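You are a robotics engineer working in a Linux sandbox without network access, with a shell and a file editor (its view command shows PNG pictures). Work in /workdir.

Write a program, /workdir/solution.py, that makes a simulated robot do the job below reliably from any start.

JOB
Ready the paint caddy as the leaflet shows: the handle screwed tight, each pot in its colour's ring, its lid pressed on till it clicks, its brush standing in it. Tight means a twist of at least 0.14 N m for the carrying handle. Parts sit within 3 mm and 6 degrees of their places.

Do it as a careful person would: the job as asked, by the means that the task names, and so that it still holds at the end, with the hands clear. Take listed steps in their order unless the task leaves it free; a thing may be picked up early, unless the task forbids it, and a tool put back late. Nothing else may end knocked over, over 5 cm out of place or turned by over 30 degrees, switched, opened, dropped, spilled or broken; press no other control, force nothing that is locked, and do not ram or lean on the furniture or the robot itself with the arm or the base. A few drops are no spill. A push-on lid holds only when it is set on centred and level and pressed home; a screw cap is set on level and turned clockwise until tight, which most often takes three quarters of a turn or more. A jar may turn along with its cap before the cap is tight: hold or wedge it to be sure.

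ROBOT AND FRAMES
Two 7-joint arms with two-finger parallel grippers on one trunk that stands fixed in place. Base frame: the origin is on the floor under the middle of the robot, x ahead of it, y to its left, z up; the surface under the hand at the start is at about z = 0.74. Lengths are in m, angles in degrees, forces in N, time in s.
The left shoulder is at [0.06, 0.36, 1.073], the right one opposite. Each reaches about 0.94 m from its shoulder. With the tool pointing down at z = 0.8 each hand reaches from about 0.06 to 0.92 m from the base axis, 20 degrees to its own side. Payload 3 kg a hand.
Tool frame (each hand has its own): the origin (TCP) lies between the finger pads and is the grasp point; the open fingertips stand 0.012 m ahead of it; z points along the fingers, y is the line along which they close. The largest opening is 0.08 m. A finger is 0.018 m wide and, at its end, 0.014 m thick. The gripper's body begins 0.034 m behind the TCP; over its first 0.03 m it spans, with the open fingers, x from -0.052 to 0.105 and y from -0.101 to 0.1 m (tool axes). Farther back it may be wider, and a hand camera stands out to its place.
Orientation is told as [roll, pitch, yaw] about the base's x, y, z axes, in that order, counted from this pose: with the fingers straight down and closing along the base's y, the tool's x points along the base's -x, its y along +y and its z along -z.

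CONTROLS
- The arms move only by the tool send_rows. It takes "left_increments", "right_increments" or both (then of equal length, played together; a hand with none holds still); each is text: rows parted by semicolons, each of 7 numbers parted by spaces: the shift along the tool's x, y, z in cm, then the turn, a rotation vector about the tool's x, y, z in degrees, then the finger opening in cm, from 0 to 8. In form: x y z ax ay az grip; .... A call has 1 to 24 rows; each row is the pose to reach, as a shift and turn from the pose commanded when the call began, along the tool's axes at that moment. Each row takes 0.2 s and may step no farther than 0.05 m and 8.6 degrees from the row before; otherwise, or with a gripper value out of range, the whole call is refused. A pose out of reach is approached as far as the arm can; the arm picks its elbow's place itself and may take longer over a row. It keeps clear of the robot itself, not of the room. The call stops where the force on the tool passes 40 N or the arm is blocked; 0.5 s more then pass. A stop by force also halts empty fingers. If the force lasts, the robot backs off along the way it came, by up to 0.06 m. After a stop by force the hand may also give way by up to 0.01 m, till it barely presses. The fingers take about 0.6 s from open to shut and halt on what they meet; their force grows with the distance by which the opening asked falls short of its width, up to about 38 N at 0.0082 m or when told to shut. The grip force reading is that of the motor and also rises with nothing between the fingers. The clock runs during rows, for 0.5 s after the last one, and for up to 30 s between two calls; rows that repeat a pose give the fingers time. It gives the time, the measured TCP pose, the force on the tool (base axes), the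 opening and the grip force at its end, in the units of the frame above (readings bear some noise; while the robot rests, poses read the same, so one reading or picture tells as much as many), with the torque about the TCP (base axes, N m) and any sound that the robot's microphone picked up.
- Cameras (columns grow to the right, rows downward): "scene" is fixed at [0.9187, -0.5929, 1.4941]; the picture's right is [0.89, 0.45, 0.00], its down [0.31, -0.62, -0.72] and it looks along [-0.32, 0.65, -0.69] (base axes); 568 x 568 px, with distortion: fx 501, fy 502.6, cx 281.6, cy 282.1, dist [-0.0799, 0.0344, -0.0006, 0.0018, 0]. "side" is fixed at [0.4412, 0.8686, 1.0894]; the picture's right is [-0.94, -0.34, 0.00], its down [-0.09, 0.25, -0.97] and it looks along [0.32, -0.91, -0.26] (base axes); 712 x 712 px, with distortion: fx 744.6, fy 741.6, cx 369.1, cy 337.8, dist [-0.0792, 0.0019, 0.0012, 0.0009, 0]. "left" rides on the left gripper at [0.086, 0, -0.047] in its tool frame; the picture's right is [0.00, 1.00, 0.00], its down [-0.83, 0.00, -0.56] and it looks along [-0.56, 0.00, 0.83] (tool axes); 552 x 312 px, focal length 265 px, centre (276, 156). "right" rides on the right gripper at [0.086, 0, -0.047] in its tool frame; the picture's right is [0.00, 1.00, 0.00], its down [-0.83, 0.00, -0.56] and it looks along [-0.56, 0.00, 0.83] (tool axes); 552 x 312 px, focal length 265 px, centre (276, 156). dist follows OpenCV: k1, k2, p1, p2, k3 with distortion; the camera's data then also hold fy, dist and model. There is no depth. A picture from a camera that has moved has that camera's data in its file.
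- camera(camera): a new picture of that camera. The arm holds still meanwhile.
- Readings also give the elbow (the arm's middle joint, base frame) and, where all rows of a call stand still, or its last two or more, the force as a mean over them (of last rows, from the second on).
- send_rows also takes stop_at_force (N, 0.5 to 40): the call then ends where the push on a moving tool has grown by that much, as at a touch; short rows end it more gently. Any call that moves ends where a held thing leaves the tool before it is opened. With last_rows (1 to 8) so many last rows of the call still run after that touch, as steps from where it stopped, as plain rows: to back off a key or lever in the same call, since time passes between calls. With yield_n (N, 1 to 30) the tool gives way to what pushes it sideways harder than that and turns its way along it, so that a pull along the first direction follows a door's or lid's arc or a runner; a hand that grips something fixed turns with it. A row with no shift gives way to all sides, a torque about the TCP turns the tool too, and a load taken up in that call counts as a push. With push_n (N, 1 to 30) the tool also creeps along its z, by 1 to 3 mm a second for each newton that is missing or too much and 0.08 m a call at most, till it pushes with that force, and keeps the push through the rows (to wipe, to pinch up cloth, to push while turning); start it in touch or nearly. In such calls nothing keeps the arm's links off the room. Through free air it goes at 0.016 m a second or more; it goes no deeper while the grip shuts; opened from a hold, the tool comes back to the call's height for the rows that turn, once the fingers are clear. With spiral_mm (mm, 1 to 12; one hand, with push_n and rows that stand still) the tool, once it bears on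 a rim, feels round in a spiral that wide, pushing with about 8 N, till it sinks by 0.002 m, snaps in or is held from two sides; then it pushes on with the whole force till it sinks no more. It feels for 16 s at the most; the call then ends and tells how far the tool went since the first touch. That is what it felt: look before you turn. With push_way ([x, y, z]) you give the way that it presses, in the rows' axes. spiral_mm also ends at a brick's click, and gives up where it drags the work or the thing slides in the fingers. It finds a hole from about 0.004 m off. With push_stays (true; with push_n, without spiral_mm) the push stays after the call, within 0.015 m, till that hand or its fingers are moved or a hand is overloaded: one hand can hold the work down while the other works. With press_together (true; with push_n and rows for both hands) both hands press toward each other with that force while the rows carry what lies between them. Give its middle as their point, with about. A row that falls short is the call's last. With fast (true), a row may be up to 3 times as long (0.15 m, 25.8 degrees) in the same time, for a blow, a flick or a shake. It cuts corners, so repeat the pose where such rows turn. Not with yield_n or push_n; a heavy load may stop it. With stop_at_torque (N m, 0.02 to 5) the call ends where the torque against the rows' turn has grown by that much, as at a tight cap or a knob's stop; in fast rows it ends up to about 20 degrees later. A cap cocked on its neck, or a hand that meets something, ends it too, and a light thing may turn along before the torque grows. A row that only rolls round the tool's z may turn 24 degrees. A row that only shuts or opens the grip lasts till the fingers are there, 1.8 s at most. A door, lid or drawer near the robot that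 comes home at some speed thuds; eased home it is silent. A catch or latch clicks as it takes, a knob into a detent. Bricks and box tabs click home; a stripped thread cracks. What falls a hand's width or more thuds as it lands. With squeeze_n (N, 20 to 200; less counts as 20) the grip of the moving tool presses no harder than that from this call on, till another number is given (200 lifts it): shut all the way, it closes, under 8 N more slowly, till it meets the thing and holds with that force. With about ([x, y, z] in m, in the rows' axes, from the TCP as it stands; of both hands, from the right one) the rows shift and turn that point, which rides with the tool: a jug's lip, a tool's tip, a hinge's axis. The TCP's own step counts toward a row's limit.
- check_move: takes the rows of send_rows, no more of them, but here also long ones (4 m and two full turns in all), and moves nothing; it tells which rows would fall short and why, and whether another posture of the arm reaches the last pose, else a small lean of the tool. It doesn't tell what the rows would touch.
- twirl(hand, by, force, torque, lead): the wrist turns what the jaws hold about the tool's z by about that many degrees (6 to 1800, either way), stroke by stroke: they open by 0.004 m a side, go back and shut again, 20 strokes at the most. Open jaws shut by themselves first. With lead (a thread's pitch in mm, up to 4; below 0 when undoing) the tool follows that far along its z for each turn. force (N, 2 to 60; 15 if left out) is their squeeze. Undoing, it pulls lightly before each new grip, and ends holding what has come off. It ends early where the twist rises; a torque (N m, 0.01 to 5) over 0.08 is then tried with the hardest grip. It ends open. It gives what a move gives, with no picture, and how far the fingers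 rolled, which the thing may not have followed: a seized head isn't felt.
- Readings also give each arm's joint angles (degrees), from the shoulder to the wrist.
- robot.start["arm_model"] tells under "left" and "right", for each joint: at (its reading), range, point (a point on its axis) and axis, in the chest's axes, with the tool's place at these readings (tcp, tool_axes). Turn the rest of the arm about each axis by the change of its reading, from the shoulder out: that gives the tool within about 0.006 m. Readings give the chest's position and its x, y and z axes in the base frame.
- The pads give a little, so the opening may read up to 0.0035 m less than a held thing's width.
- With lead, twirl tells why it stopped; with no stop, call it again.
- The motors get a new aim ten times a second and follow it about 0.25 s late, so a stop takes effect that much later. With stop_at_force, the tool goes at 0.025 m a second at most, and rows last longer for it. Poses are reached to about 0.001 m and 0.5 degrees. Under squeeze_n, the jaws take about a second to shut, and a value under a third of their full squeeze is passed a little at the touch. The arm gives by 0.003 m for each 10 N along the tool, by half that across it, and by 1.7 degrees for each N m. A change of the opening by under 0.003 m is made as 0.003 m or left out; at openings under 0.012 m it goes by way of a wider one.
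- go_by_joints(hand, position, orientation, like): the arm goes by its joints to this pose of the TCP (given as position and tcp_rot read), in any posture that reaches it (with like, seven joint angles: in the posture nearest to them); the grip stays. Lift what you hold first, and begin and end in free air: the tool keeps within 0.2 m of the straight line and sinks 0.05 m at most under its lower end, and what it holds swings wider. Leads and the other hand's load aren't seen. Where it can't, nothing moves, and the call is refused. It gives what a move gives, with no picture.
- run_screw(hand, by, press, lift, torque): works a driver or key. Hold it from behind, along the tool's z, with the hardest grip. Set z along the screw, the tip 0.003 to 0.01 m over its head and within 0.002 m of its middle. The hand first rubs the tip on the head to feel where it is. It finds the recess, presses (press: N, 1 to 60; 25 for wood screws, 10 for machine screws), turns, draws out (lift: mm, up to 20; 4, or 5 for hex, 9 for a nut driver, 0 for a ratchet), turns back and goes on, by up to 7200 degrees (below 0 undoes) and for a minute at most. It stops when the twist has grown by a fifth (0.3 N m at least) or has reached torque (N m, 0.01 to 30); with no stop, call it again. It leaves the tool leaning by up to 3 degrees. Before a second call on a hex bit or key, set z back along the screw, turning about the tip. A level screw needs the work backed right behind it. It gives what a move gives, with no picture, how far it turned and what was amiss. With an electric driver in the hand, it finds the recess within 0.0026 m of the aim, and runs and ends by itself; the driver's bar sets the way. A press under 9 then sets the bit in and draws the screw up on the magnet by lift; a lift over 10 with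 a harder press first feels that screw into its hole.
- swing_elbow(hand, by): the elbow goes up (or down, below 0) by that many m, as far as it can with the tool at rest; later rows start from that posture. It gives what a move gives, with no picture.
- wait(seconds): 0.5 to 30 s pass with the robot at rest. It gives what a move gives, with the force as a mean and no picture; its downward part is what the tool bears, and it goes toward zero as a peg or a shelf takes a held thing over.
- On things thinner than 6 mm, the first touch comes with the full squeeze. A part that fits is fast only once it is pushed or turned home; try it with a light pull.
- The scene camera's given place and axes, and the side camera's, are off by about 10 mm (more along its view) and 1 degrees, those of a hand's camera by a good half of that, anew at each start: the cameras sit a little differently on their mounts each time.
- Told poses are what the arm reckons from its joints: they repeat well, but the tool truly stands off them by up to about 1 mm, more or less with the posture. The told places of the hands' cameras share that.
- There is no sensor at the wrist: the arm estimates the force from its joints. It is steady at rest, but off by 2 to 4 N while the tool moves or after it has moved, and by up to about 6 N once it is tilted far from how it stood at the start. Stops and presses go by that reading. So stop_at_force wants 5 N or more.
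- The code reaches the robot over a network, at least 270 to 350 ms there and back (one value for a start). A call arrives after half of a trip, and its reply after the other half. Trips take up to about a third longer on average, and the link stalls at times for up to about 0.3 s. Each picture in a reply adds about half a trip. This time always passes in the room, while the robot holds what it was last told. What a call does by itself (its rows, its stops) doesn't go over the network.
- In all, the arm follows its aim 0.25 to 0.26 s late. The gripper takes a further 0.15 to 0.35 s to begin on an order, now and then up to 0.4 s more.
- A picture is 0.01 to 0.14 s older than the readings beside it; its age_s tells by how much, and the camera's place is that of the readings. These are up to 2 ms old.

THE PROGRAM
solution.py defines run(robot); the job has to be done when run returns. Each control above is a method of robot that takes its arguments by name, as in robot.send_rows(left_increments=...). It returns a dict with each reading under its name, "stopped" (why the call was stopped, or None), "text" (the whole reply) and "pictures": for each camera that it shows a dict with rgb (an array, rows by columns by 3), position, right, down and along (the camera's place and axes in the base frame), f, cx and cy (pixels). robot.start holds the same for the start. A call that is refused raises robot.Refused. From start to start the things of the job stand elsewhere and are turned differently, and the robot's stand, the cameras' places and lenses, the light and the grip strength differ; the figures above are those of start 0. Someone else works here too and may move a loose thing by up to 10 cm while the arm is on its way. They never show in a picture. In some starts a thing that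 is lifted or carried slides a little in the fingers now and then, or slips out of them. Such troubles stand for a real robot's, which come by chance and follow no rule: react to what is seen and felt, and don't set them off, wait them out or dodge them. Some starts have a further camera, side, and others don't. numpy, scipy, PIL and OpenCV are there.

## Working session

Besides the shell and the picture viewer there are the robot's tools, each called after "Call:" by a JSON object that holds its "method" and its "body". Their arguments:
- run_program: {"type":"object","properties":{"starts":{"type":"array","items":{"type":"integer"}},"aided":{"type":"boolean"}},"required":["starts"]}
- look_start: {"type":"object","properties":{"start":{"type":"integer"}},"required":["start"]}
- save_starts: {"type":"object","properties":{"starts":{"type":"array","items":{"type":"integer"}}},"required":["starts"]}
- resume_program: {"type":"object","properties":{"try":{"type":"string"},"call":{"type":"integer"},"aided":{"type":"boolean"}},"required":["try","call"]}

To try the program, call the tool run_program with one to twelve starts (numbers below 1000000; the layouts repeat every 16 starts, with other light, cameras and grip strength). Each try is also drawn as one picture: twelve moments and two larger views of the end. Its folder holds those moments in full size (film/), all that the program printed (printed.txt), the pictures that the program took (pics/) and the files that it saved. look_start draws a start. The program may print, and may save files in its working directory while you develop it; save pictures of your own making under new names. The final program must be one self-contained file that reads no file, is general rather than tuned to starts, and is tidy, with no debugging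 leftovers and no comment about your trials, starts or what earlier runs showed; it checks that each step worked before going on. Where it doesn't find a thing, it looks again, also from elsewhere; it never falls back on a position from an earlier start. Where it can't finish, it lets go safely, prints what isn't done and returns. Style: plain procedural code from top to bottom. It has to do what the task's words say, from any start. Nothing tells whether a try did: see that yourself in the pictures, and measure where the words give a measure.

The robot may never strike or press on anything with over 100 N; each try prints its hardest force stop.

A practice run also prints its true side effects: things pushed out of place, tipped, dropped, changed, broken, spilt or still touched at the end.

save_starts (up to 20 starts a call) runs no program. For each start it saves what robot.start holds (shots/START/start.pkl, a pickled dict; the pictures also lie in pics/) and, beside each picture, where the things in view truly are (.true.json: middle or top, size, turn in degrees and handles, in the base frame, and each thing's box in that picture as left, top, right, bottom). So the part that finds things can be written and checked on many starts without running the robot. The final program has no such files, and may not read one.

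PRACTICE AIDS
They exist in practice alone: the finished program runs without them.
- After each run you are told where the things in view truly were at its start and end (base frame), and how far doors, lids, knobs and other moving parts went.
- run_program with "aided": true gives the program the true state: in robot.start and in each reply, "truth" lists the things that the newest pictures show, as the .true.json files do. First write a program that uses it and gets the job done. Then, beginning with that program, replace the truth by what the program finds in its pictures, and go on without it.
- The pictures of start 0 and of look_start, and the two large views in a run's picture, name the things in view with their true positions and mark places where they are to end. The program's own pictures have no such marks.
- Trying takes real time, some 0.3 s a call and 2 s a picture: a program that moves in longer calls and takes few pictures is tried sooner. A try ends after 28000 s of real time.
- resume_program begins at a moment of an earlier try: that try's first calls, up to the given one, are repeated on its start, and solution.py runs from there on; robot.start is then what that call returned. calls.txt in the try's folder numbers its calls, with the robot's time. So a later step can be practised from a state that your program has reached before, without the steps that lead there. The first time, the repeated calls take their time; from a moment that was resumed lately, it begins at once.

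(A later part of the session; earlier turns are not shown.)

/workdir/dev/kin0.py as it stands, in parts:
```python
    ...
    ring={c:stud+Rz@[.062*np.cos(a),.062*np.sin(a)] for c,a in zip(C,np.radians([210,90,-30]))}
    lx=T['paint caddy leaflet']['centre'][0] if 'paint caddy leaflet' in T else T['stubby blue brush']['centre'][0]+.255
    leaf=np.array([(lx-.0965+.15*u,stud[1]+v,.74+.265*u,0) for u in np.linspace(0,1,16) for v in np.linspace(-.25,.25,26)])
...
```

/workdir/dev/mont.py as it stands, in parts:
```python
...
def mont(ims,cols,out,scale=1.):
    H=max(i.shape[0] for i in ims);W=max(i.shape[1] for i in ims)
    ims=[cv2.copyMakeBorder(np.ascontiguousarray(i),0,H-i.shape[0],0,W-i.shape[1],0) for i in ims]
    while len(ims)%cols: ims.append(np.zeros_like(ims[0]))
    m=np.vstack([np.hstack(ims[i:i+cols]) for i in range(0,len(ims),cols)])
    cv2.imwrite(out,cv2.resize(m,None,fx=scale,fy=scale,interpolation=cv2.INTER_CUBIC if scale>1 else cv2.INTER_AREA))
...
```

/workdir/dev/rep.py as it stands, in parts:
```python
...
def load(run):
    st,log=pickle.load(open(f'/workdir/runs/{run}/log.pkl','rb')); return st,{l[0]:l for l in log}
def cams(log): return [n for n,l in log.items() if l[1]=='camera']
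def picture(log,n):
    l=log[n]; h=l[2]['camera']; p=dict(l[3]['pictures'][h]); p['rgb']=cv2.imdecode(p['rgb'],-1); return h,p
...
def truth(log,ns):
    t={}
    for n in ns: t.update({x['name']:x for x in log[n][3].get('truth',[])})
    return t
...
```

```bash
cd /workdir; cat src/40_look.py src/50_steps.py
```

```text
# ---------------------------------------------------------------- looking about

def rings_of(world):
    return [thing for thing in world["things"].values() if thing["kind"] == "ring"]


def riders_of(world):
    """The rings, and the parts that are in their places on the block."""
    return rings_of(world) + [thing for thing in world["things"].values() if thing.get("placed")]


def is_placed(world, name):
    return world["things"].get(name, {}).get("placed", False)


def is_due(world, name):
    """Whether what a part goes on is there."""
    kind, colour = name
    return is_placed(world, (STANDS_ON[kind], colour)) if kind in STANDS_ON else bool(rings_of(world))


def look(world, hand):
    """A view from a hand's camera, with the tool's pose as that camera has it and the fingers masked."""
    picture = world["robot"].camera(camera=hand)["pictures"][hand]
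    view = make_view(picture, world["mount"][hand])
    told = Rotation.from_matrix(np.array([picture["right"], picture["down"], picture["along"]]).T).as_matrix()
    view["tool_axes"] = told @ CAMERA_AXES.T
    view["tool"] = picture["position"] - view["tool_axes"] @ CAMERA
    margin = 0.0005 if hand in world["calibrated"] else 0.007
    for box in fingers(world["reading"][hand + "_opening"]):
        corners = np.array(list(product(*(np.reshape(box, (3, 2)) + [-margin, margin]))))
        paint(view, view["free"], view["tool"] + corners @ view["tool_axes"].T, 0)
    return view


def look_at(world, hand, point, distance, yaw, lean=0.0):
    """Takes a view of a point from that distance, as nearly as can be from that yaw and lean."""
    options = np.array(list(product(yaws(hand), (-20, -10, 0, 15, 30), distance + np.array([0, 0.04, 0.09, 0.15, 0.24]))))
    poses = np.c_[np.zeros((len(options), 4)), options[:, 1], options[:, 0]]
    poses[:, :3] = point - np.einsum("nij,nj->ni", attitude(poses), CAMERA + options[:, 2:] * [-0.45, 0, 0.89])
    slack, cloud = reach(world, hand, poses)[0], obstacles(world, world["load"])
    for index in np.argsort(abs(options - [yaw, lean, distance]) @ [1, 1.5, 600]):
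        if slack[index] > 8 and clearance(world, poses[index:index + 1], 0.08, cloud)[0] > 0.029:
            travel(world, hand, poses[index])
            return look(world, hand)
    raise RuntimeError("there is no place to look from")


def look_round(world, point):
    """Two slanting views of a point, from either side."""
    facing = bearing(world, "left", point)
    return [look_at(world, "left", point, 0.22, facing + yaw, -10) for yaw in (55, -55)]


def calibrate(world, hand):
    """Finds how a hand's camera sits on its mount, from views of the rings from several sides."""
    take_turn(world, hand)
    riders, views = riders_of(world), []
    stud = block_frame(riders[:3])[0]
    facing = bearing(world, hand, stud)
    for distance, yaw, lean in ((0.27, 0, -10), (0.17, 70, 0), (0.2, 0, 25), (0.17, -70, -10)):
        views.append(look_at(world, hand, stud, distance, facing + SIDE[hand] * yaw, lean))
    mount, group = world["mount"][hand].copy(), [dict(rider) for rider in riders]
    fit(views, group, group, np.array([0.01, 0.01, 0.003, 0.05, 0.05, 5]), (24, 16, 10, 6, 3, 2, 2), mount=mount)
    if min(fit([view], group, group, STANDING * 1e-4, (2,))[0] for view in views) < 0.6:
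        raise RuntimeError("the views of the rings don't agree")
    for rider, moved in zip(riders, group):
        rider.update(moved)
    world["mount"][hand], world["table"] = mount, block_frame(riders[:3])[0][2] - BLOCK_TOP
    world["calibrated"].add(hand)


def note_rack(world):
    """The brushes' rack and the rim of its tray, from the row of brushes that stand in it."""
    things = world["things"]
    brushes = [things.get(("brush", colour)) for colour in COLOURS]
    lids = [thing["foot"] for thing in things.values() if thing["kind"] == "lid" and not thing.get("placed")]
    if all(brush and brush["axis"][2] > 0.99 and not brush.get("placed") for brush in brushes):
        feet = np.array([along(brush, 0.05) for brush in brushes])
        middle = np.append(feet.mean(0)[:2], world["table"])
        row = np.linalg.svd(feet[:, :2] - middle[:2])[2][0]
        turn = Rotation.from_euler("z", np.arctan2(row[1], row[0]))
        world["fixtures"]["rack"] = slab(middle + 0.049 * UP, turn, 0.2, 0.036)
        if lids:
            side = np.sign(turn.inv().apply(np.mean(lids, axis=0) - middle)[1])
            tray = slab(np.zeros(3), Rotation.identity(), 0.265, 0.205)
            rim = tray[(abs(tray[:, :2]) > [0.132, 0.102]).any(1)]
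            world["fixtures"]["rim"] = middle + turn.apply(rim + [0, side * 0.058, 0.013])


def take_stock(world, views):
    """Finds the leaflet, the block and the loose parts in the views, and notes the names of those that aren't found."""
    things, leaflet = world["things"], find_leaflet(views, world["table"])
    if leaflet is not None:
        world["leaflet"] = leaflet
        world["fixtures"]["leaflet"] = leaflet_points(*leaflet, np.arange(0, 0.27, 0.015), world["table"])
    riders = find_block(world, views, riders_of(world))
    for rider in riders or []:
        things.setdefault(name_of(rider), rider).update(rider)
    world["missing"], known = [] if riders else ["block"], riders_of(world)
    for name in PARTS:
        if not is_placed(world, name):
            expected = [things[name]] if name in things else []
            if is_due(world, name):
                expected.append(place_for(world, *name))
            thing = find_part(world, views, *name, known, expected)
            if thing is None:
                world["missing"].append(name)
            else:
                things[name] = thing
                known.append(thing)
    for thing in known[len(riders_of(world)):]:
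        fit(views, [thing], known, STANDING if tilt_of(thing) < 4 else LOOSE, (4, 2))
    note_rack(world)


def survey(world, name=None):
    """Looks over the table from above, and from further places while something is missing.
    The part of that name is also looked at closely if it doesn't plainly stand on the table or a tray."""
    take_turn(world, "left")
    views = []
    for stations in STATIONS:
        for x, y, yaw in stations:
            travel(world, "left", np.array([x, y, world["table"] + 0.31, 0, 0, yaw]))
            views.append(look(world, "left"))
        take_stock(world, views)
        thing = world["things"].get(name)
        if thing and (name in world["missing"] or tilt_of(thing) > 4 or thing["foot"][2] > world["table"] + 0.008):
            views += look_round(world, along(thing, HEIGHT[thing["kind"]] / 2))
            take_stock(world, views)
        if not world["missing"]:
            break
    if "block" in world["missing"]:
        raise RuntimeError("the block can't be found")
    if name in world["missing"]:
        raise RuntimeError("it can't be found")
    world["stale"] = False


def set_up(world):
    """Finds the block and calibrates the hand cameras on it."""
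    for hand in ("right", "left", "left", "left"):
        if hand not in world["calibrated"]:
            try:
                if world["stale"]:
                    survey(world)
                calibrate(world, hand)
            except Exception as trouble:
                set_back(world, f"{hand} camera", trouble)
    world["stale"] = True


# ---------------------------------------------------------------- choosing how to hold things

def place_for(world, kind, colour, driven=False):
    """A part as it stands when it first touches down in its place on the block, or once it is driven home."""
    base = block_frame(rings_of(world))[0] if kind == "handle" else world["things"]["ring", colour]["foot"]
    foot = base + (SEAT[kind] + (0 if driven else DRIVE.get(kind, 0))) * UP
    return dict(new_thing(kind, colour, foot), sunk=base[2] + {"pot": 0.002, "brush": 0.056}.get(kind, -1))


def is_home(world, thing):
    """Whether a part sits on its place, pressed or screwed down or not."""
    off = thing["foot"] - place_for(world, thing["kind"], thing["colour"])["foot"]
    return np.linalg.norm(off[:2]) < 0.005 and -0.009 < off[2] < 0.005 and tilt_of(thing) < 6


def over_table(world, pose):
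    """The pose, raised if need be so that the fingertips stay clear of the table."""
    lean = np.radians(pose[4])
    tip = pose[2] - 0.012 * np.cos(lean) - 0.009 * abs(np.sin(lean))
    return pose + max(world["table"] + 0.003 - tip, 0) * RISE


def grip_pose(world, thing, lean, yaw):
    """The pose with that lean and about that yaw in which the fingers close across a thing's axis."""
    kind, tilt = thing["kind"], tilt_of(thing)
    point = along(thing, GRIP[kind] if tilt < 135 else HEIGHT[kind] - GRIP[kind])
    if 45 < tilt < 135:
        point = along(thing, {"pot": 0.037, "lid": 0.014}.get(kind, GRIP[kind]))
    if 10 < tilt < 170:
        heading = np.degrees(np.arctan2(thing["axis"][1], thing["axis"][0]))
        yaw = heading + 180 * round((yaw - heading) / 180)
    return over_table(world, np.array([*point, 0, lean, yaw]))


def holds(world, hand, thing, cloud, spare, rise):
    """The hand's good poses on a thing, their merits, and the slants of the fingers against the thing's axis."""
    leans = np.arange(-60, 66, 10 if tilt_of(thing) < 10 else 5)
    poses = np.unique([grip_pose(world, thing, *way) for way in product(leans, yaws(hand))], axis=0)
    merits = merit(world, hand, poses, 2 * RADIUS[thing["kind"]] + spare, cloud, rise)
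    axes = thing["axis"] @ attitude(poses)
    return poses[merits > 0], merits[merits > 0], np.degrees(np.arctan2(axes[:, 0], -axes[:, 2]))[merits > 0]


def choose_grip(world, thing, goal, cloud, steepest=180):
    """The best hand and pose for taking a thing so that it can be put down as goal, or None."""
    kind, best, choice = thing["kind"], -np.inf, None
    liked = 0 if kind == "handle" else -20
    for hand in SIDE:
        picks, pick_merits, pick_slants = holds(world, hand, thing, cloud, 0.018, 0.06)
        if len(picks) == 0:
            continue
        puts, put_merits, put_slants = holds(world, hand, goal, cloud, 0.012, HOVER[kind] + 0.01)
        mismatch = abs((pick_slants[:, None] - put_slants + 180) % 360 - 180)
        scores = (np.minimum(pick_merits[:, None], put_merits) + 0.3 * (pick_merits[:, None] + put_merits)
                  - 0.006 * abs(put_slants - liked) - 0.0005 * abs(picks[:, 5:] - puts[:, 5]) - 0.02 * mismatch
                  - 0.15 * (hand != world["holder"]))
        scores[(mismatch > 5.1) | (abs(put_slants) > steepest)] = -np.inf
        if scores.max(initial=-np.inf) > best:
            best, choice = scores.max(), (hand, picks[np.argmax(scores.max(1))])
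        if best > 1.8:
            break
    return choice


def spare_places(world, kind, colour, cloud):
    """Ways to put a part down on the bare table near the block: standing first, then lying."""
    stud = block_frame(rings_of(world))[0]
    spots = [np.array([stud[0] - radius * np.cos(angle), stud[1] - radius * np.sin(angle), world["table"]])
             for radius in (0.21, 0.26) for angle in np.radians([15, -5, 30, -25])]
    spots = [spot for spot in spots if np.linalg.norm(cloud[:, :2] - spot[:2], axis=1).min() > 0.075][:3]
    standing = [new_thing(kind, colour, spot) for spot in spots if kind != "brush"]
    axes = [np.array([np.cos(angle), np.sin(angle), 0]) for angle in np.radians([90, -90, 0, 180])]
    return standing + [new_thing(kind, colour, spot + RADIUS[kind] * UP - HEIGHT[kind] / 2 * axis, axis)
                       for spot in spots[:2] for axis in axes]


def plan(world, thing):
    """The hand and pose to take a part with, and where to put it down between if one grip won't get it home."""
    kind, colour, cloud = thing["kind"], thing["colour"], obstacles(world, thing)
    home, steepest = place_for(world, kind, colour), 5 if kind == "handle" else 180
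    choice = choose_grip(world, thing, home, cloud, steepest)
    if choice:
        return *choice, None
    fallback = None
    for stop in spare_places(world, kind, colour, cloud):
        choice = choose_grip(world, thing, stop, cloud)
        if choice and choose_grip(world, stop, home, cloud, steepest):
            return *choice, stop
        if choice and fallback is None:
            fallback = *choice, stop
    if fallback is None:
        raise RuntimeError("no hand can take it where it is")
    return fallback


def put_pose(world, thing, goal, yaw):
    """The pose at about that yaw in which a held thing comes to be as goal."""
    foot, axis = thing["in_hand"]
    lean, roll = np.degrees(np.arctan2(axis[0], np.hypot(*axis[1:]) * np.sign(-axis[2]))), 0
    if tilt_of(goal) < 10:
        roll = np.degrees(np.arctan(axis[1] / -axis[2]))
    else:
        heading = np.degrees(np.arctan2(goal["axis"][1], goal["axis"][0]))
        half_turns = round((yaw - heading) / 180)
        yaw, lean = heading + 180 * half_turns, (lean + 90 * (-1) ** half_turns + 180) % 360 - 180
    pose = np.array([0, 0, 0, roll, lean, yaw])
    pose[:3] = goal["foot"] - attitude(pose) @ foot
    return over_table(world, pose)


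# ---------------------------------------------------------------- taking and putting

def aim(world, hand, view, pose):
    """A pose found in a view, in the arm's own reckoning."""
    return pose + np.append(pose_of(world, hand)[:3] - view["tool"], np.zeros(3))


def see_again(world, view, group, spread, reaches=(12, 6, 3, 2)):
    """Fits a group of things anew. Gives them as they are now seen (as they were, if too little of them shows),
    or None if they aren't there."""
    moved = [dict(thing) for thing in group]
    share, count = fit([view], moved, list(world["things"].values()), spread, reaches, sheen=0.0003)
    return group if count < 20 else moved if share > 0.5 else None


def follow_block(world, view):
    """Keeps track of the block, which slides easily."""
    riders = riders_of(world)
    seen = see_again(world, view, riders, NUDGED)
    if seen is None:
        raise RuntimeError("the block is no longer where it was")
    for rider, moved in zip(riders, seen):
        rider.update(moved)


def fit_load(world, view, load, spread, frame):
    rings = [ring for ring in rings_of(world) if ring["colour"] == load["colour"]]
    view = dict(view, free=np.ones_like(view["free"]))
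    share, count = fit([view], [load], rings, spread, (20, 10, 5, 3, 2), view["tool"], frame, sheen=0.0005)
    load["in_hand"] = (load["foot"] - view["tool"]) @ view["tool_axes"], load["axis"] @ view["tool_axes"]
    return share * min(1, count / 40)


def see_load(world, view):
    """Looks whether the held thing has slid or swung between the fingers. Tells whether it can be made out."""
    load, tool, between = world["load"], view["tool"], view["tool_axes"][:, 1]
    carry_along(load, tool, view["tool_axes"])
    best, found = 0.4, None
    for swing in (0, 12, -12, 25, -25, 45, -45):
        turn = Rotation.from_rotvec(np.radians(swing) * between)
        guess = dict(load, foot=tool + turn.apply(load["foot"] - tool), axis=turn.apply(load["axis"]))
        share = fit_load(world, view, guess, SLID, np.c_[np.cross(between, guess["axis"]), between, guess["axis"]])
        if share > best + 0.05 * bool(found):
            best, found = share, guess
        if best > 0.6:
            break
    end = SHAPES[load["kind"]][0][0][0]
    if found and np.linalg.norm(project(view, along(found, end)) - project(view, along(load, end))) > 3:
        load.update(found)
    return found is not None


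def take_hold(world, hand, thing, pose):
    """Comes down on a thing, after a last look from close above, and grips it."""
    kind, width = thing["kind"], 2 * RADIUS[thing["kind"]]
    take_turn(world, hand)
    if hand not in world["calibrated"]:
        calibrate(world, hand)
    world["opening"][hand] = width + 0.018
    travel(world, hand, pose + 0.055 * RISE)
    view, spread = look(world, hand), LOOSE
    if tilt_of(thing) < 4 and abs(thing["foot"][2] - world["table"] - TRAY_FLOOR) < 0.006:
        spread = STANDING * [1, 1, 0.3, 1, 1, 1]
        if kind == "brush":
            thing["foot"][2], thing["axis"], spread[2] = world["table"] + TRAY_FLOOR, UP, 0.0002
    seen = see_again(world, view, [thing], spread, (20, 10, 5, 3, 2))
    if seen is None or seen[0] is thing or np.linalg.norm(seen[0]["foot"] - thing["foot"]) > 0.012:
        raise RuntimeError("it is no longer where it was")
    thing.update(seen[0], sunk=0)
    pose = grip_pose(world, thing, pose[4], pose[5])
    wanted = aim(world, hand, view, pose)
    move(world, hand, wanted + 0.04 * RISE)
    if move(world, hand, wanted, stop_at_force=8):
        lift(world, hand, 0.002)
        if pose_of(world, hand)[2] > wanted[2] + 0.007:
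            raise RuntimeError("the fingers met something on the way down")
    set_fingers(world, hand, 0, squeeze_n=200)
    if abs(world["reading"][hand + "_opening"] - width + 0.001) > 0.004:
        raise RuntimeError("the fingers missed it")
    view = look(world, hand)
    between = view["tool_axes"][:, 1]
    thing["foot"] = thing["foot"] - between * ((along(thing, GRIP[kind]) - view["tool"]) @ between)
    fit_load(world, view, thing, NUDGED * [0.5, 0.5, 1, 4, 4, 1] if tilt_of(thing) < 4 else IN_PLACE, np.eye(3))
    world["load"] = thing


def bring_over(world, hand, goal, hover):
    """Carries the held thing to hang over goal."""
    load, here = world["load"], pose_of(world, hand)
    poses = np.unique([put_pose(world, load, goal, yaw) for yaw in yaws(hand)], axis=0)
    merits = merit(world, hand, poses, 2 * RADIUS[load["kind"]] + 0.012, obstacles(world, load), hover + 0.01)
    scores = merits - 0.0005 * abs(poses[:, 5] - here[5])
    if load["kind"] == "handle":
        scores += 0.002 * poses[:, 5]
    if merits.max() < 0:
        raise RuntimeError("it can't be put there as it is held")
    travel(world, hand, poses[np.argmax(np.where(merits > 0, scores, -9))] + hover * RISE)


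def line_up(world, hand):
    """Brings the held part exactly over its place, by sight. Gives the pose in which it will touch down."""
    load = world["load"]
    kind, colour = load["kind"], load["colour"]
    for _ in range(4):
        view = look(world, hand)
        if not see_load(world, view):
            raise RuntimeError("it can't be made out between the fingers")
        follow_block(world, view)
        goal = place_for(world, kind, colour)
        if kind in STANDS_ON:
            seen = see_again(world, view, [world["things"][STANDS_ON[kind], colour]], NUDGED * 0.4, (6, 3, 2))
            goal["foot"][:2] = (seen or [goal])[0]["foot"][:2]
        here = pose_of(world, hand)
        pose = aim(world, hand, view, put_pose(world, load, goal, here[5]))
        move(world, hand, pose + HOVER[kind] * RISE, 0.01)
        if np.linalg.norm((pose - here)[:2]) < 0.003 and np.linalg.norm((pose - here)[3:]) < 1.5:
            return pose
    raise RuntimeError("it doesn't come to rest over its place")


def lower(world, hand, pose):
    """Goes down to a little under the pose, till the held thing touches. Gives how far above the pose that was."""
    lift(world, hand, pose[2] - 0.006 - pose_of(world, hand)[2], 0.003, stop_at_force=6)
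    return pose_of(world, hand)[2] - pose[2]


def let_go(world, hand):
    load, world["load"] = world["load"], None
    set_fingers(world, hand, 2 * RADIUS[load["kind"]] + 0.012)
    lift(world, hand, 0.055)


def put_aside(world, hand, stop):
    bring_over(world, hand, stop, 0.045)
    view = look(world, hand)
    see_load(world, view)
    pose = aim(world, hand, view, put_pose(world, world["load"], stop, pose_of(world, hand)[5]))
    move(world, hand, pose + 0.02 * RISE)
    lower(world, hand, pose)
    let_go(world, hand)


def seat(world, hand):
    """Lowers the held part into its place, feeling a little to each side if it catches on an edge."""
    kind = world["load"]["kind"]
    for _ in range(2):
        pose = line_up(world, hand)
        for shift in (0, -1, 1, 1j, -1j, -2, 2, -3, 3):
            if shift:
                aside = 0.0014 * shift * np.exp(1j * np.radians(pose[5]))
                lift(world, hand, 0.004)
                move(world, hand, np.r_[pose[:2] + [aside.real, aside.imag], pose_of(world, hand)[2:]])
            if lower(world, hand, pose) < (0.012 if kind == "brush" else 0.004):
                return
        move(world, hand, pose + HOVER[kind] * RISE)
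    raise RuntimeError("it doesn't go in")


def press_home(world, hand):
    """Presses the held lid down till it clicks. Tells whether it did."""
    pressed = 0
    while not world["clicks"] and pressed < 0.02 and world["reading"][hand + "_force"][2] < 30:
        depth = 0.002 if pressed else 0.006
        lift(world, hand, -depth, 0.001)
        pressed += depth
    lift(world, hand, max(pressed - 0.002, 0), 0.003)
    return world["clicks"] > 0


def screw_tight(world, hand):
    """Turns the seated handle clockwise, stroke by stroke, bearing down so that the block stays put."""
    handle, stud = world["load"], place_for(world, "handle", "brown")
    grips = np.array([grip_pose(world, stud, 0, yaw) for yaw in np.sort(yaws(hand))])
    good = (reach(world, hand, grips)[0] > 15) & (clearance(world, grips, 0.05, obstacles(world, handle)) > 0.01)
    first = last = np.argmin(abs(grips[:, 5] - pose_of(world, hand)[5]))
    while last > 0 and good[last - 1]:
        last -= 1
    while first < len(good) - 1 and good[first + 1]:
        first += 1
    start, end = grips[first, 5], max(grips[last, 5], grips[first, 5] - 260)
    turned, stops = 0, 0
    while stops < 2 and turned < 2300:
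        here = pose_of(world, hand)
        angles = np.arange(0, min(here[5] - end, 22 * (12 if turned else 8)) + 1, 12 if turned else 8)
        poses = np.tile(here, (len(angles), 1))
        poses[:, 5] -= angles
        if not turned:
            poses[:, :3] = handle["foot"] + Rotation.from_euler("z", -angles[:, None], degrees=True).apply(here[:3] - handle["foot"])
        lift(world, hand, -0.0035)
        stopped = send(world, hand, poses - here + pose_of(world, hand), stop_at_torque=0.25)
        swept = here[5] - pose_of(world, hand)[5]
        turned, stops = turned + max(swept, 1), (stops + 1 if swept < 45 else 1) if stopped else 0
        lift(world, hand, 0.003)
        world["load"] = None
        set_fingers(world, hand, 0.05)
        if stops < 2:
            view = look(world, hand)
            follow_block(world, view)
            stud = place_for(world, "handle", "brown")
            stud["foot"][2] -= min(turned / 360 * 0.00125, 0.005)
            handle.update(stud)
            pose = aim(world, hand, view, grip_pose(world, stud, 0, pose_of(world, hand)[5]))
            move(world, hand, pose)
            spin = np.tile(pose_of(world, hand), (14, 1))
            spin[:, 5] = np.linspace(spin[0, 5], start, 15)[1:]
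            send(world, hand, spin)
            set_fingers(world, hand, 0, squeeze_n=25)
    if stops == 2:
        world["fast"].add(("handle", "brown"))
    lift(world, hand, 0.055)


def make_fast(world, hand, thing):
    """Screws or presses the seated part home, lets go of it, and looks whether it sits as it should."""
    kind, colour = thing["kind"], thing["colour"]
    if kind == "handle":
        screw_tight(world, hand)
    else:
        if kind != "lid" or press_home(world, hand):
            world["fast"].add((kind, colour))
        let_go(world, hand)
    thing.update(place_for(world, kind, colour, driven=True))
    if (kind, colour) not in world["fast"]:
        raise RuntimeError("it isn't fast")
    view = look(world, hand)
    follow_block(world, view)
    thing.update(place_for(world, kind, colour, driven=True))
    seen = see_again(world, view, [thing], IN_PLACE, (8, 4, 2))
    if seen is None or seen[0] is thing or not is_home(world, seen[0]):
        raise RuntimeError("it doesn't sit as it should")


def work_on(world, name):
    """Takes a part a step further from wherever it is: into its place, or to where it can be taken better."""
    kind, thing = name[0], world["things"][name]
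    home = is_home(world, thing)
    if home and kind == "handle" and name not in world["fast"]:
        hand, pose, _ = plan(world, thing)
        take_hold(world, hand, thing, pose)
        make_fast(world, hand, thing)
    elif not home or kind == "lid" and name not in world["fast"]:
        world["fast"].discard(name)
        hand, pose, stop = plan(world, thing)
        take_hold(world, hand, thing, pose)
        lift(world, hand, 0.08 if kind == "brush" and tilt_of(thing) < 30 else 0.045)
        if stop is not None:
            put_aside(world, hand, stop)
            return
        bring_over(world, hand, place_for(world, *name), HOVER[kind])
        world["clicks"] = 0
        seat(world, hand)
        make_fast(world, hand, thing)
    thing.update(place_for(world, *name, driven=True), placed=True)


def clear_hand(world):
    """Puts down what the hand holds and takes the hand up."""
    hand, load = world["holder"], world["load"]
    if load is None:
        if world["opening"][hand] == 0:
            set_fingers(world, hand, world["reading"][hand + "_opening"] + 0.012)
        lift(world, hand, 0.05 if pose_of(world, hand)[2] < world["table"] + 0.22 else 0)
        return
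    for stop in spare_places(world, load["kind"], load["colour"], obstacles(world, load)):
        try:
            return put_aside(world, hand, stop)
        except RuntimeError:
            if world["load"] is None:
                return
    lift(world, hand, -0.3, stop_at_force=6)
    let_go(world, hand)


def set_back(world, subject, trouble):
    """After a trouble: frees the hand, and trusts no place till the table has been looked over again."""
    print(f"{subject}: {trouble}")
    world["stale"] = True
    try:
        clear_hand(world)
    except Exception as further:
        print(f"freeing the hand: {further}")


def fit_part(world, name):
    """Gets one part into its place, looking over the table anew after each setback."""
    for _ in range(8):
        if is_placed(world, name) or not is_due(world, name):
            return
        try:
            if world["stale"] or name in world["missing"]:
                survey(world, name)
            work_on(world, name)
        except Exception as trouble:
            set_back(world, f"{name[1]} {name[0]}", trouble)


def check_caddy(world):
    """Looks at the caddy from two sides, and takes back the parts that are no longer seen in their places."""
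    take_turn(world, "left")
    views = look_round(world, block_frame(rings_of(world))[0] + 0.05 * UP)
    riders = find_block(world, views, riders_of(world))
    if riders is None:
        raise RuntimeError("the block can't be found")
    for rider in riders:
        world["things"][name_of(rider)].update(rider)
    for rider in map(dict, riders[3:]):
        share, count = fit(views, [rider], riders, IN_PLACE, (6, 3, 2), sheen=0.0003)
        if count >= 20 and (share < 0.4 or not is_home(world, rider)):
            world["things"][name_of(rider)]["placed"] = False
            world["stale"] = True


def run(robot):
    start = robot.start
    world = {"robot": robot, "reading": start, "arms": start["arm_model"], "chest": np.array(start["chest position"]),
             "opening": {hand: start[hand + "_opening"] for hand in SIDE}, "holder": "right", "load": None,
             "mount": {hand: np.zeros(6) for hand in SIDE}, "calibrated": set(), "clicks": 0, "fast": set(),
             "table": TABLE, "leaflet": (np.inf, 0), "things": {}, "fixtures": {}, "missing": [], "stale": True}
    set_up(world)
    farthest_first = [ring["colour"] for ring in sorted(rings_of(world), key=lambda ring: -ring["foot"][0])]
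    order = [PARTS[0], *product(("pot", "lid", "brush"), farthest_first)]
    for name in order:
        fit_part(world, name)
    try:
        check_caddy(world)
    except Exception as trouble:
        set_back(world, "last look", trouble)
    for name in order:
        fit_part(world, name)
    try:
        park(world, world["holder"])
    except Exception as trouble:
        set_back(world, "parking", trouble)
    undone = [f"the {colour} {kind}" for kind, colour in PARTS if not is_placed(world, (kind, colour))]
    print("Not done: " + ", ".join(undone) if undone else "The paint caddy is ready.")
```

```bash
cd /workdir; cat dev/build.sh; cat dev/harness.py; cat dev/rep.py; cat dev/ed.py; cat dev/mont.py; nproc; free -g
```

```text
#!/bin/bash
cd /workdir; cat src/*.py > dev/clean.py
if [ "$1" = final ]; then cp dev/clean.py solution.py; else cat dev/clean.py dev/harness.py $1 > solution.py; fi
python3 -m py_compile solution.py && wc -l dev/clean.py


# ================= development harness =================
import pickle as _pk, time as _tm, traceback as _tb
_LOG = []; _W = {}; _N = [0]
_NAMES = {'pot': '%s paint pot', 'lid': '%s funnel lid', 'brush': 'stubby %s brush', 'handle': 'carrying handle%.0s'}
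def _r(a, k=1000, d=1): return ' '.join('%.*f' % (d, v * k) for v in np.ravel(a))
class _Bot:
    def __init__(s, r): s.r = r; s.start = r.start; s.Refused = r.Refused
    def __getattr__(s, n):
        f = getattr(s.r, n)
        def g(**k):
            _N[0] += 1
            x = f(**k)
            y = dict(x)
            if x.get('pictures'):
                y['pictures'] = {c: dict(p, rgb=cv2.imencode('.png', p['rgb'])[1]) for c, p in x['pictures'].items()}
                if 'truth' in x: _W['truth'] = {t['name']: t for t in x['truth']}
            w = _W.get('w')
            _LOG.append((_N[0], n, k, y, _pk.dumps({a: b for a, b in w.items() if a != 'robot'}) if w and n == 'camera' else None))
            if n == 'send_rows':
                h = 'left' if 'left_increments' in k else 'right'
                ex = [l for l in x['text'].split('\n') if not l.startswith(('left_', 'right_', 'chest', 'time_s')) and 'joints allow' not in l and 'asked' not in l]
                print('  #%d %s n=%d %s t=%.0f p=%s r=%s F=%s Tz=%.2f o=%.1f/%.0f%s %s' % (_N[0], h[0], k[h + '_increments'].count(';') + 1, ','.join('%s=%s' % (a[-6:], b) for a, b in k.items() if 'incr' not in a), x['time_s'], _r(x[h + '_position']), _r(x[h + '_tcp_rot'], 1), _r(x[h + '_force'], 1), x[h + '_wrist_torque'][2], x[h + '_opening'] * 1000, x[h + '_grip_force'], ' STOP' if x['stopped'] else '', ex or ''))
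            elif n == 'check_move' and 'would fall short' in x['text']: print('  #%d check:' % _N[0], x['text'][:260].replace('\n', ' | '))
            elif n == 'camera': print('  #%d picture %s' % (_N[0], k['camera']))
            return x
        return g
def _tr(t):
    x = _W.get('truth', {}).get(_NAMES.get(t['kind'], '%s') % t['colour'])
    return '' if not x else ' | true %s tilt %s err %s' % (_r(x['centre'], d=0), x['tilt'], _r(along(t, HEIGHT[t['kind']] / 2) - x['centre']))
def _th(t): return '%s %s foot %s ax %s%s' % (t['colour'], t['kind'], _r(t['foot']), _r(t['axis'][:2], 57.3), _tr(t))
def _wrap(name, after=None, before=None):
    f = globals()[name]
    def g(*a, **k):
        if before: before(*a, **k)
        t = _tm.time(); r = f(*a, **k)
        if after: after(r, _tm.time() - t, *a, **k)
        return r
    globals()[name] = g
_wrap('fit', lambda r, t, *a, **k: _W.update(fit=r))
_wrap('fit_part', None, lambda w, n: is_placed(w, n) or print('=====', n, 'real %.0f' % (_tm.time() - _W['t0'])))
_wrap('take_stock', lambda r, t, w, v: print('  stock %.1fs missing' % t, w['missing'], 'leaflet', np.round(w['leaflet'], 3), *['\n  #   ' + _th(x) for x in w['things'].values() if not x.get('placed')]))
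_wrap('set_up', None, lambda w: _W.update(w=w))
def _sb(w, s, e):
    _W['backs'] = _W.get('backs', 0) + 1
    if not isinstance(e, RuntimeError) or _W['backs'] > 9: raise SystemExit('stop: %r' % e)
_wrap('set_back', None, _sb)
_wrap('check_caddy', lambda r, t, w: print('  checked', [n for n in PARTS if not is_placed(w, n)]))
_wrap('find_route', lambda r, t, w, h, a, b, room: (r is None or t > 5) and print('  route', room, r is not None, '%.1fs' % t))
_wrap('calibrate', lambda r, t, w, h: print('  calibrated', h, _r(w['mount'][h]), 'stud', _r(block_frame(rings_of(w))[0]), 'share %.2f' % _W['fit'][0]))
_wrap('plan', lambda r, t, w, th: print('  plan %.1fs' % t, r[0], r[1].round(3), r[2] and _th(r[2])))
_wrap('see_again', lambda r, t, w, v, g, *a: print('  see', 'NOT' if r is None else 'few' if r is g else 'ok', '%.2f n %d' % _W['fit'], _th((r or g)[0]) if len(g) == 1 else 'stud %s yaw %.2f' % (_r(block_frame((r or g)[:3])[0]), block_frame((r or g)[:3])[1].as_rotvec(degrees=True)[2])))
_wrap('take_hold', lambda r, t, w, h, th, p: print('  held %.2f n %d' % _W['fit'], 'in hand', _r(th['in_hand'][0]), 'slant %.1f' % np.degrees(np.arctan2(th['in_hand'][1][0], -th['in_hand'][1][2])), _th(th)))
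_wrap('see_load', lambda r, t, w, v: print('  load share %.2f n %d' % _W['fit'], 'in hand', _r(w['load']['in_hand'][0]), 'slant %.1f y %.1f' % (np.degrees(np.arctan2(w['load']['in_hand'][1][0], -w['load']['in_hand'][1][2])), 57.3 * w['load']['in_hand'][1][1]), _th(w['load'])))
_wrap('lower', lambda r, t, *a: print('  touched at %.1f' % (r * 1000)))
_run = run
def run(robot):
    _W['t0'] = _tm.time()
    import sys, io
    out = sys.stdout; sys.stdout = open('full.txt', 'w')
    try: _run(_Bot(robot))
    except BaseException: _tb.print_exc(file=sys.stdout)
    finally:
        sys.stdout.close(); sys.stdout = out
        print(''.join(l for l in open('full.txt') if not l.startswith(('  ', '====')))[-900:], end='')
        _pk.dump((robot.start, _LOG), open('log.pkl', 'wb')); print('real', round(_tm.time() - _W['t0']), 'calls', _N[0])
import sys,pickle,time; sys.path.insert(0,'/workdir/dev')
import clean as C
from clean import *
NAMES = {'pot': '%s paint pot', 'lid': '%s funnel lid', 'brush': 'stubby %s brush', 'handle': 'carrying handle%.0s'}
def load(run):
    st,log=pickle.load(open(f'/workdir/runs/{run}/log.pkl','rb')); return st,{l[0]:l for l in log}
def cams(log): return [n for n,l in log.items() if l[1]=='camera']
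def picture(log,n):
    l=log[n]; h=l[2]['camera']; p=dict(l[3]['pictures'][h]); p['rgb']=cv2.imdecode(p['rgb'],-1); return h,p
def world(log,n):
    w=pickle.loads(log[n][4]); w.setdefault('leaflet',(np.inf,0)); w.setdefault('fast',set()); return w
def view(log,n,mount=None):
    h,p=picture(log,n); w=world(log,n)
    if mount is not None: w['mount'][h]=mount
    class R:
        def camera(s,camera): return {'pictures':{h:p}}
    w['robot']=R(); return look(w,h)
def truth(log,ns):
    t={}
    for n in ns: t.update({x['name']:x for x in log[n][3].get('truth',[])})
    return t
def show(w,tr):
    for (k,c),t in w['things'].items():
        if k!='ring':
            x=tr.get(NAMES[k]%c); print('  ',c,k,'placed' if t.get('placed') else '',(t['foot']*1000).round(1),'tilt %.1f'%tilt_of(t),x and ((along(t,HEIGHT[k]/2)-x['centre'])*1000).round(1))
def draw(log,n,v,things,others=None,scale=2):
    im=cv2.resize(picture(log,n)[1]['rgb'],None,fx=scale,fy=scale,interpolation=cv2.INTER_CUBIC)[...,::-1].copy()
    for t in things:
        pts,px,nr=outline(v,t,usable(v,t,others or things))
        if not len(px): continue
        off=edge_offsets(v,t['colour'],px,nr,3)
        for p,o in zip(px,off): cv2.circle(im,tuple(np.int32((p+0.5)*scale)),1,(0,255,0) if abs(o)<1.2 else (0,0,0) if np.isnan(o) else (255,0,255),-1)
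    return im
def sub(path, old, new, count=1):
    path='/workdir/src/'+path if '/' not in path else path
    s=open(path).read(); assert s.count(old)>=1, (path, old[:60]); open(path,'w').write(s.replace(old,new,count))
def cut(path, start, end, new):
    path='/workdir/src/'+path if '/' not in path else path
    s=open(path).read(); i=s.index(start); j=s.index(end,i) if end else len(s); open(path,'w').write(s[:i]+new+s[j:])
import sys,pickle,cv2,numpy as np
def mont(ims,cols,out,scale=1.):
    H=max(i.shape[0] for i in ims);W=max(i.shape[1] for i in ims)
    ims=[cv2.copyMakeBorder(np.ascontiguousarray(i),0,H-i.shape[0],0,W-i.shape[1],0) for i in ims]
    while len(ims)%cols: ims.append(np.zeros_like(ims[0]))
    m=np.vstack([np.hstack(ims[i:i+cols]) for i in range(0,len(ims),cols)])
    cv2.imwrite(out,cv2.resize(m,None,fx=scale,fy=scale,interpolation=cv2.INTER_CUBIC if scale>1 else cv2.INTER_AREA))
if __name__=='__main__':
    L=pickle.load(open(sys.argv[1]+'/log.pkl','rb'))
    cams=sys.argv[2].split(','); ims=[]
    tags=sys.argv[5].split(',') if len(sys.argv)>5 else None
    for k,(tag,r) in enumerate(L):
        if k==0: continue
        for c,p in r.get('pictures',{}).items():
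            if c in cams and (tags is None or any(tag.startswith(t) for t in tags)):
                im=p['rgb'][:,:,::-1].copy(); cv2.putText(im,f'{k} {tag}',(3,14),0,.5,(255,0,255),1); ims.append(im)
    mont(ims,int(sys.argv[3]),'/workdir/dev/v.png',float(sys.argv[4]))
2
               total        used        free      shared  buff/cache   available
Mem:               3           0           3           0           0           3
Swap:              0           0           0
```

```bash
cd /workdir; cat dev/mock.py; ls runs/014_start14 runs/014_start14/pics | head -30
```

```text
import sys,pickle,json,glob,copy,time; sys.path.insert(0,'dev')
import clean as C
from clean import *
NAMES = {'pot': '%s paint pot', 'lid': '%s funnel lid', 'brush': 'stubby %s brush', 'handle': 'carrying handle%.0s'}
S={}
real={k:getattr(C,k) for k in ('take_stock','find_route','plan','clearance')}
def layout(s):
    st=pickle.load(open(f'shots/{s}/start.pkl','rb'))
    tr=json.load(open(glob.glob(f'shots/{s}/pics/*scene*.true.json')[0])); tr={t['name']:t for t in (tr if isinstance(tr,list) else tr['things'])}
    v=make_view(st['pictures']['scene'])
    w={'table':0.74,'calibrated':set()}
    rings=find_block(w,[v],[]) or find_block(w,[make_view(st['pictures']['left'])],[])
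    if rings is None: return layout(s+16)
    b=tr['paint caddy block']; stud,turn=block_frame(rings)
    shift=np.array([*b['centre'][:2],0.77])-turn.apply([0,0.0155,0])-stud
    things={}
    for r in rings: r['foot']=r['foot']+shift; r['foot'][2]=0.77; r['axis']=UP.copy(); things['ring',r['colour']]=r
    for k,c in PARTS:
        t=tr[NAMES[k]%c]; things[k,c]=new_thing(k,c,[*t['centre'][:2],0.744])
    lf=find_leaflet([v],0.74)
    return st,things,lf
class Bot:
    Refused=KeyError
    def __init__(s,st): s.start=st
    def check_move(s,**k):
        S['checks']+=1
        hand='left' if 'left_increments' in k else 'right'
        P=S['last_rows']; w=dict(S['w']); w['arms']=copy.deepcopy(w['arms'])
        w['arms'][hand]['range']=(np.array(w['arms'][hand]['range'])+np.array([[-6,-6,-6,-18,-6,-6,-6],[6]*7]).T).tolist()
        P=through(np.vstack([S['pose'][hand],P]),0.08,30)
        return {'text':'would fall short' if (reach(w,hand,P)[0]<0).any() else 'ok'}
def rows(start,poses,opening,**k): S['last_rows']=poses; return ''
def pose_of(w,h): S['w']=w; return S['pose'][h].copy()
def send(w,h,poses,**o):
    load=w['load']; cloud=obstacles(w,load)
    S['pose'][h]=np.array(poses[-1]); S['time']+=0.2*len(poses)+1
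    w['reading']=dict(w['reading']); w['reading'][h+'_force']=[0,0,0]
    if w['opening'][h]==0:
        if w['reading'][h+'_opening']!=S.get('width'): pass
        w['reading'][h+'_opening']=S['width']
    else: w['reading'][h+'_opening']=w['opening'][h]
    if load is not None:
        carry_along(load,S['pose'][h][:3],attitude(S['pose'][h])); S['true'][load['kind'],load['colour']].update(foot=load['foot'].copy(),axis=load['axis'].copy())
    return False
def look(w,h): p=S['pose'][h]; return {'tool':p[:3].copy(),'tool_axes':attitude(p)}
def see_again(w,v,g,*a): S['width']=2*RADIUS.get(g[0]['kind'],0); return [dict(x) for x in g]
def fit_load(w,v,l,*a): l['in_hand']=(l['foot']-v['tool'])@v['tool_axes'],l['axis']@v['tool_axes']
def take_stock(w,views):
    for n,t in S['true'].items():
        if not is_placed(w,n): w['things'][n]=copy.deepcopy(t)
    if S['lf'] is not None: w['leaflet']=S['lf']; w['fixtures']['leaflet']=leaflet_points(*S['lf'],np.arange(0,0.27,0.015),0.74)
    w['missing']=[]; note_rack(w)
def lower(w,h,pose):
    C.move(w,h,pose); l=w['load']
    if abs(l['axis'][2])<0.3:
        l['foot'][2]=0.74+RADIUS[l['kind']]; S['true'][l['kind'],l['colour']]['foot'][2]=l['foot'][2]; l['in_hand']=((l['foot']-pose[:3])@attitude(pose),l['in_hand'][1])
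    return 0
def screw_tight(w,h):
    w['load']=None; w['fast'].add(('handle','brown')); C.set_fingers(w,h,0.05); C.lift(w,h,0.055)
def find_route(w,h,a,b,room):
    t=time.time(); r=real['find_route'](w,h,a,b,room); S['rt'].append(time.time()-t)
    if r is None: print('   no route at',room,h,a.round(3),b.round(3),'load' if w['load'] else '')
    return r
def plan(w,t):
    r=real['plan'](w,t); S['plans'].append(r[0][0]+('' if r[2] is None else '*')); return r
for k,f in dict(rows=rows,pose_of=pose_of,send=send,look=look,see_again=see_again,take_stock=take_stock,lower=lower,screw_tight=screw_tight,find_route=find_route,plan=plan,
    see_load=lambda w,v:True,fit_load=fit_load,fit=lambda *a,**k:(1,100),press_home=lambda w,h:True,find_block=lambda w,v,r:[dict(x) for x in r]).items(): setattr(C,k,f)
_cache={}
def go(s,change=None):
    if s not in _cache: _cache[s]=layout(s)
    st,things,lf=copy.deepcopy(_cache[s])
    if change: change(things)
    S.update(true=things,lf=lf,checks=0,time=0,rt=[],plans=[],width=0.05,pose={h:np.array([*st[h+'_position'],*st[h+'_tcp_rot']],float) for h in SIDE})
    t=time.time(); C.run(Bot(st))
    print(s,'plans',' '.join(S['plans']),'checks',S['checks'],'routes',len(S['rt']),'%.1fs max %.1f'%(sum(S['rt']),max(S['rt'])),'sim %.0f real %.0f'%(S['time'],time.time()-t),flush=True)
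if __name__=='__main__':
    for s in map(int,sys.argv[1:]): go(s)
runs/014_start14:
calls.txt
film
film.png
full.txt
log.pkl
pics
printed.txt
solution.py

runs/014_start14/pics:
000_left.json
000_left.png
000_right.json
000_right.png
000_scene.json
000_scene.png
000_side.json
000_side.png
006_left.json
006_left.png
009_left.json
009_left.png
013_left.json
013_left.png
021_right.json
021_right.png
024_right.json
024_right.png
028_right.json
```

```bash
cd /workdir; grep -v "^  #[0-9]" runs/014_start14/full.txt | cut -c1-200 | tail -120 | grep -n "" | sed -n 1,120p | cut -c1-180 | grep -v "  #   " | head -90; grep -n "picture" runs/014_start14/full.txt | tail -42 | awk '{printf "%s %s; ", $2,$4}'
```

```text
1:  touched at 17.2
2:  touched at 16.0
3:blue brush: it doesn't go in
4:  load share 0.90 n 125 in hand 74.8 -0.3 94.1 slant -44.5 y 0.1 blue brush foot 464.1 28.6 797.2 ax -0.3 57.2 | true 464 134 793 tilt 87 err -0.3 -38.0 1.0
5:  touched at -0.9
6:  stock 0.6s missing [('brush', 'blue')] leaflet [0.865 0.1  ] 
11:  route 0.018 True 2.0s
12:  stock 0.7s missing [] leaflet [0.865 0.1  ] 
17:  plan 0.6s left [ 0.464  0.148  0.758  0.    50.    90.081] None
18:  route 0.018 True 2.9s
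19:  see True share 0.89 n 120 blue brush foot 464.4 25.5 744.8 ax -0.3 57.3 | true 464 132 746 tilt 90 err 0.1 -39.0 -1.2
20:  route 0.018 True 1.5s
21:  load share 0.81 n 124 in hand 68.0 -0.1 100.3 slant -40.0 y -0.1 blue brush foot 616.7 184.9 831.4 ax -0.6 0.2 | true 615 185 939 tilt 179 err 1.0 0.1 -40.1
22:  see True share 0.61 n 339 stud 666.2 147.3 769.5 yaw -178.30
23:  see False share 0.09 n 47 blue lid foot 612.1 176.7 799.1 ax 0.3 -0.2 | true 615 181 810 tilt 0 err -2.9 -4.3 0.1
24:  load share 0.81 n 124 in hand 67.9 0.1 100.4 slant -40.0 y -0.2 blue brush foot 612.6 176.8 830.6 ax -0.3 0.2 | true 612 177 938 tilt 180 err 0.3 0.1 -39.9
25:  see True share 0.64 n 345 stud 666.4 147.4 769.3 yaw -178.25
26:  see False share 0.09 n 44 blue lid foot 612.2 176.8 798.9 ax 0.3 -0.2 | true 615 181 810 tilt 0 err -2.7 -4.2 -0.1
27:  touched at 17.0
28:  touched at 17.4
29:  touched at 16.4
30:  touched at 15.8
31:  touched at 17.1
32:  touched at 16.9
33:  touched at 16.2
34:  load share 0.81 n 124 in hand 70.1 -0.3 98.4 slant -41.1 y 0.0 blue brush foot 610.7 178.4 829.7 ax 0.4 -0.7 | true 612 177 937 tilt 178 err -0.7 0.6 -39.8
35:  see True share 0.64 n 347 stud 666.4 147.1 769.2 yaw -178.07
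36:  see False share 0.09 n 45 blue lid foot 612.2 176.3 798.7 ax 0.3 -0.2 | true 615 181 810 tilt 0 err -2.8 -4.7 -0.3
37:  touched at 17.4
38:  touched at 18.0
39:  touched at 16.3
40:  touched at 16.2
41:  touched at 17.7
42:  touched at 17.4
43:  touched at 16.6
44:blue brush: it doesn't go in
45:  load share 0.90 n 124 in hand 73.8 -0.2 94.5 slant -43.5 y 0.0 blue brush foot 462.8 28.7 795.3 ax 0.4 57.3 | true 464 134 793 tilt 88 err -0.7 -37.8 0.4
46:  touched at -0.7
47:  checked [('brush', 'blue')]
48:===== ('brush', 'blue') real 2845
49:  stock 0.6s missing [('brush', 'blue')] leaflet [0.865 0.1  ] 
54:  stock 0.7s missing [] leaflet [0.87 0.1 ] 
59:  plan 0.6s left [ 0.464  0.147  0.758  0.    50.    89.835] None
60:  route 0.018 True 2.4s
61:  see True share 0.89 n 120 blue brush foot 463.8 24.7 743.4 ax 0.0 57.3 | true 464 131 746 tilt 90 err -0.2 -38.8 -1.2
62:  load share 0.82 n 124 in hand 67.6 0.3 100.2 slant -39.4 y -0.2 blue brush foot 616.3 183.5 831.3 ax -0.4 0.3 | true 616 184 939 tilt 179 err -0.1 -0.2 -40.2
63:  see True share 0.61 n 347 stud 666.0 147.5 769.6 yaw -178.49
64:  see False share 0.11 n 47 blue lid foot 612.0 177.1 799.1 ax 0.3 -0.2 | true 615 181 810 tilt 0 err -3.0 -3.9 0.1
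65:  load share 0.81 n 124 in hand 67.5 0.3 100.6 slant -39.1 y -0.3 blue brush foot 612.1 175.5 830.1 ax -0.2 0.7 | true 612 176 938 tilt 179 err -0.1 0.3 -40.4
66:  see True share 0.64 n 351 stud 666.4 147.1 769.5 yaw -178.09
67:  see False share 0.09 n 45 blue lid foot 612.2 176.3 799.0 ax 0.3 -0.2 | true 615 181 810 tilt 0 err -2.8 -4.7 0.0
68:  touched at 15.5
69:  touched at 16.1
70:  touched at 15.0
71:  touched at 14.1
72:  touched at 16.7
73:  touched at 15.9
74:  touched at 15.6
75:  load share 0.85 n 126 in hand 71.5 -0.2 98.6 slant -41.2 y -0.0 blue brush foot 609.3 179.5 829.3 ax 0.9 -1.5 | true 611 176 937 tilt 177 err -0.7 1.8 -40.2
76:  see True share 0.61 n 348 stud 666.2 147.1 769.4 yaw -178.18
77:  see False share 0.09 n 46 blue lid foot 612.0 176.4 798.9 ax 0.2 -0.2 | true 615 182 810 tilt 0 err -2.9 -5.6 -0.1
78:  load share 0.75 n 126 in hand 71.6 -0.3 99.0 slant -41.2 y 0.0 blue brush foot 614.1 175.3 830.3 ax -0.5 0.6 | true 613 176 938 tilt 180 err 0.5 -0.0 -40.2
79:  see True share 0.66 n 337 stud 666.6 147.1 769.1 yaw -177.94
80:  see False share 0.11 n 37 blue lid foot 612.3 176.2 798.6 ax 0.2 -0.2 | true 615 182 810 tilt 0 err -2.7 -5.8 -0.4
81:  touched at 16.7
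82:  touched at 16.6
83:  touched at 15.3
84:  touched at 14.7
85:  touched at 16.3
86:  touched at 16.2
87:  touched at 15.4
88:Traceback (most recent call last):
89:  File "solution.py", line 1128, in fit_part
90:    work_on(world, name)
91:    ~~~~~~~^^^^^^^^^^^^^
92:  File "solution.py", line 1087, in work_on
93:    seat(world, hand)
94:    ~~~~^^^^^^^^^^^^^
95:  File "solution.py", line 995, in seat
96:    raise RuntimeError("it doesn't go in")
97:RuntimeError: it doesn't go in
98:
99:During handling of the above exception, another exception occurred:
100:
101:Traceback (most recent call last):
102:  File "solution.py", line 1232, in run
103:    try: _run(_Bot(robot))
104:         ~~~~^^^^^^^^^^^^^
105:  File "solution.py", line 1165, in run
106:    fit_part(world, name)
#687 left; #690 left; #693 left; #697 left; #705 left; #707 left; #729 left; #731 left; #756 left; #763 left; #766 left; #769 left; #772 left; #775 left; #779 left; #787 left; #789 left; #811 left; #813 left; #838 left; #845 left; #848 left; #851 left; #854 left; #857 left; #861 left; #869 left; #871 left; #893 left; #918 left; #925 left; #928 left; #931 left; #934 left; #937 left; #940 left; #943 left; #947 left; #955 left; #957 left; #979 left; #981 left; 
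```

```bash
cd /workdir; cat > dev/t6.py <<'E'
from rep import *
from mont import mont
st,log=load('014_start14'); cs=cams(log)
ims=[]
for n in cs:
    tr=truth(log,[n]).get('stubby blue brush') 
    if tr and 80<tr['tilt']<100 and n<870 or (truth(log,[n]).get('stubby red brush',{}).get('tilt',0)>80):
        h,p=picture(log,n); im=p['rgb'][...,::-1].copy(); cv2.putText(im,str(n),(3,14),0,.5,(255,0,255),1); ims.append(im)
print(len(ims))
mont(ims[:16],4,'dev/v.png',0.9)
E
PYTHONPATH=dev python3 dev/t6.py
```

```text
Traceback (most recent call last):
  File "/workdir/dev/t6.py", line 1, in <module>
    from rep import *
  File "/workdir/dev/rep.py", line 2, in <module>
    import clean as C
  File "/workdir/dev/clean.py", line 9, in <module>
    import cv2
ModuleNotFoundError: No module named 'cv2'
```

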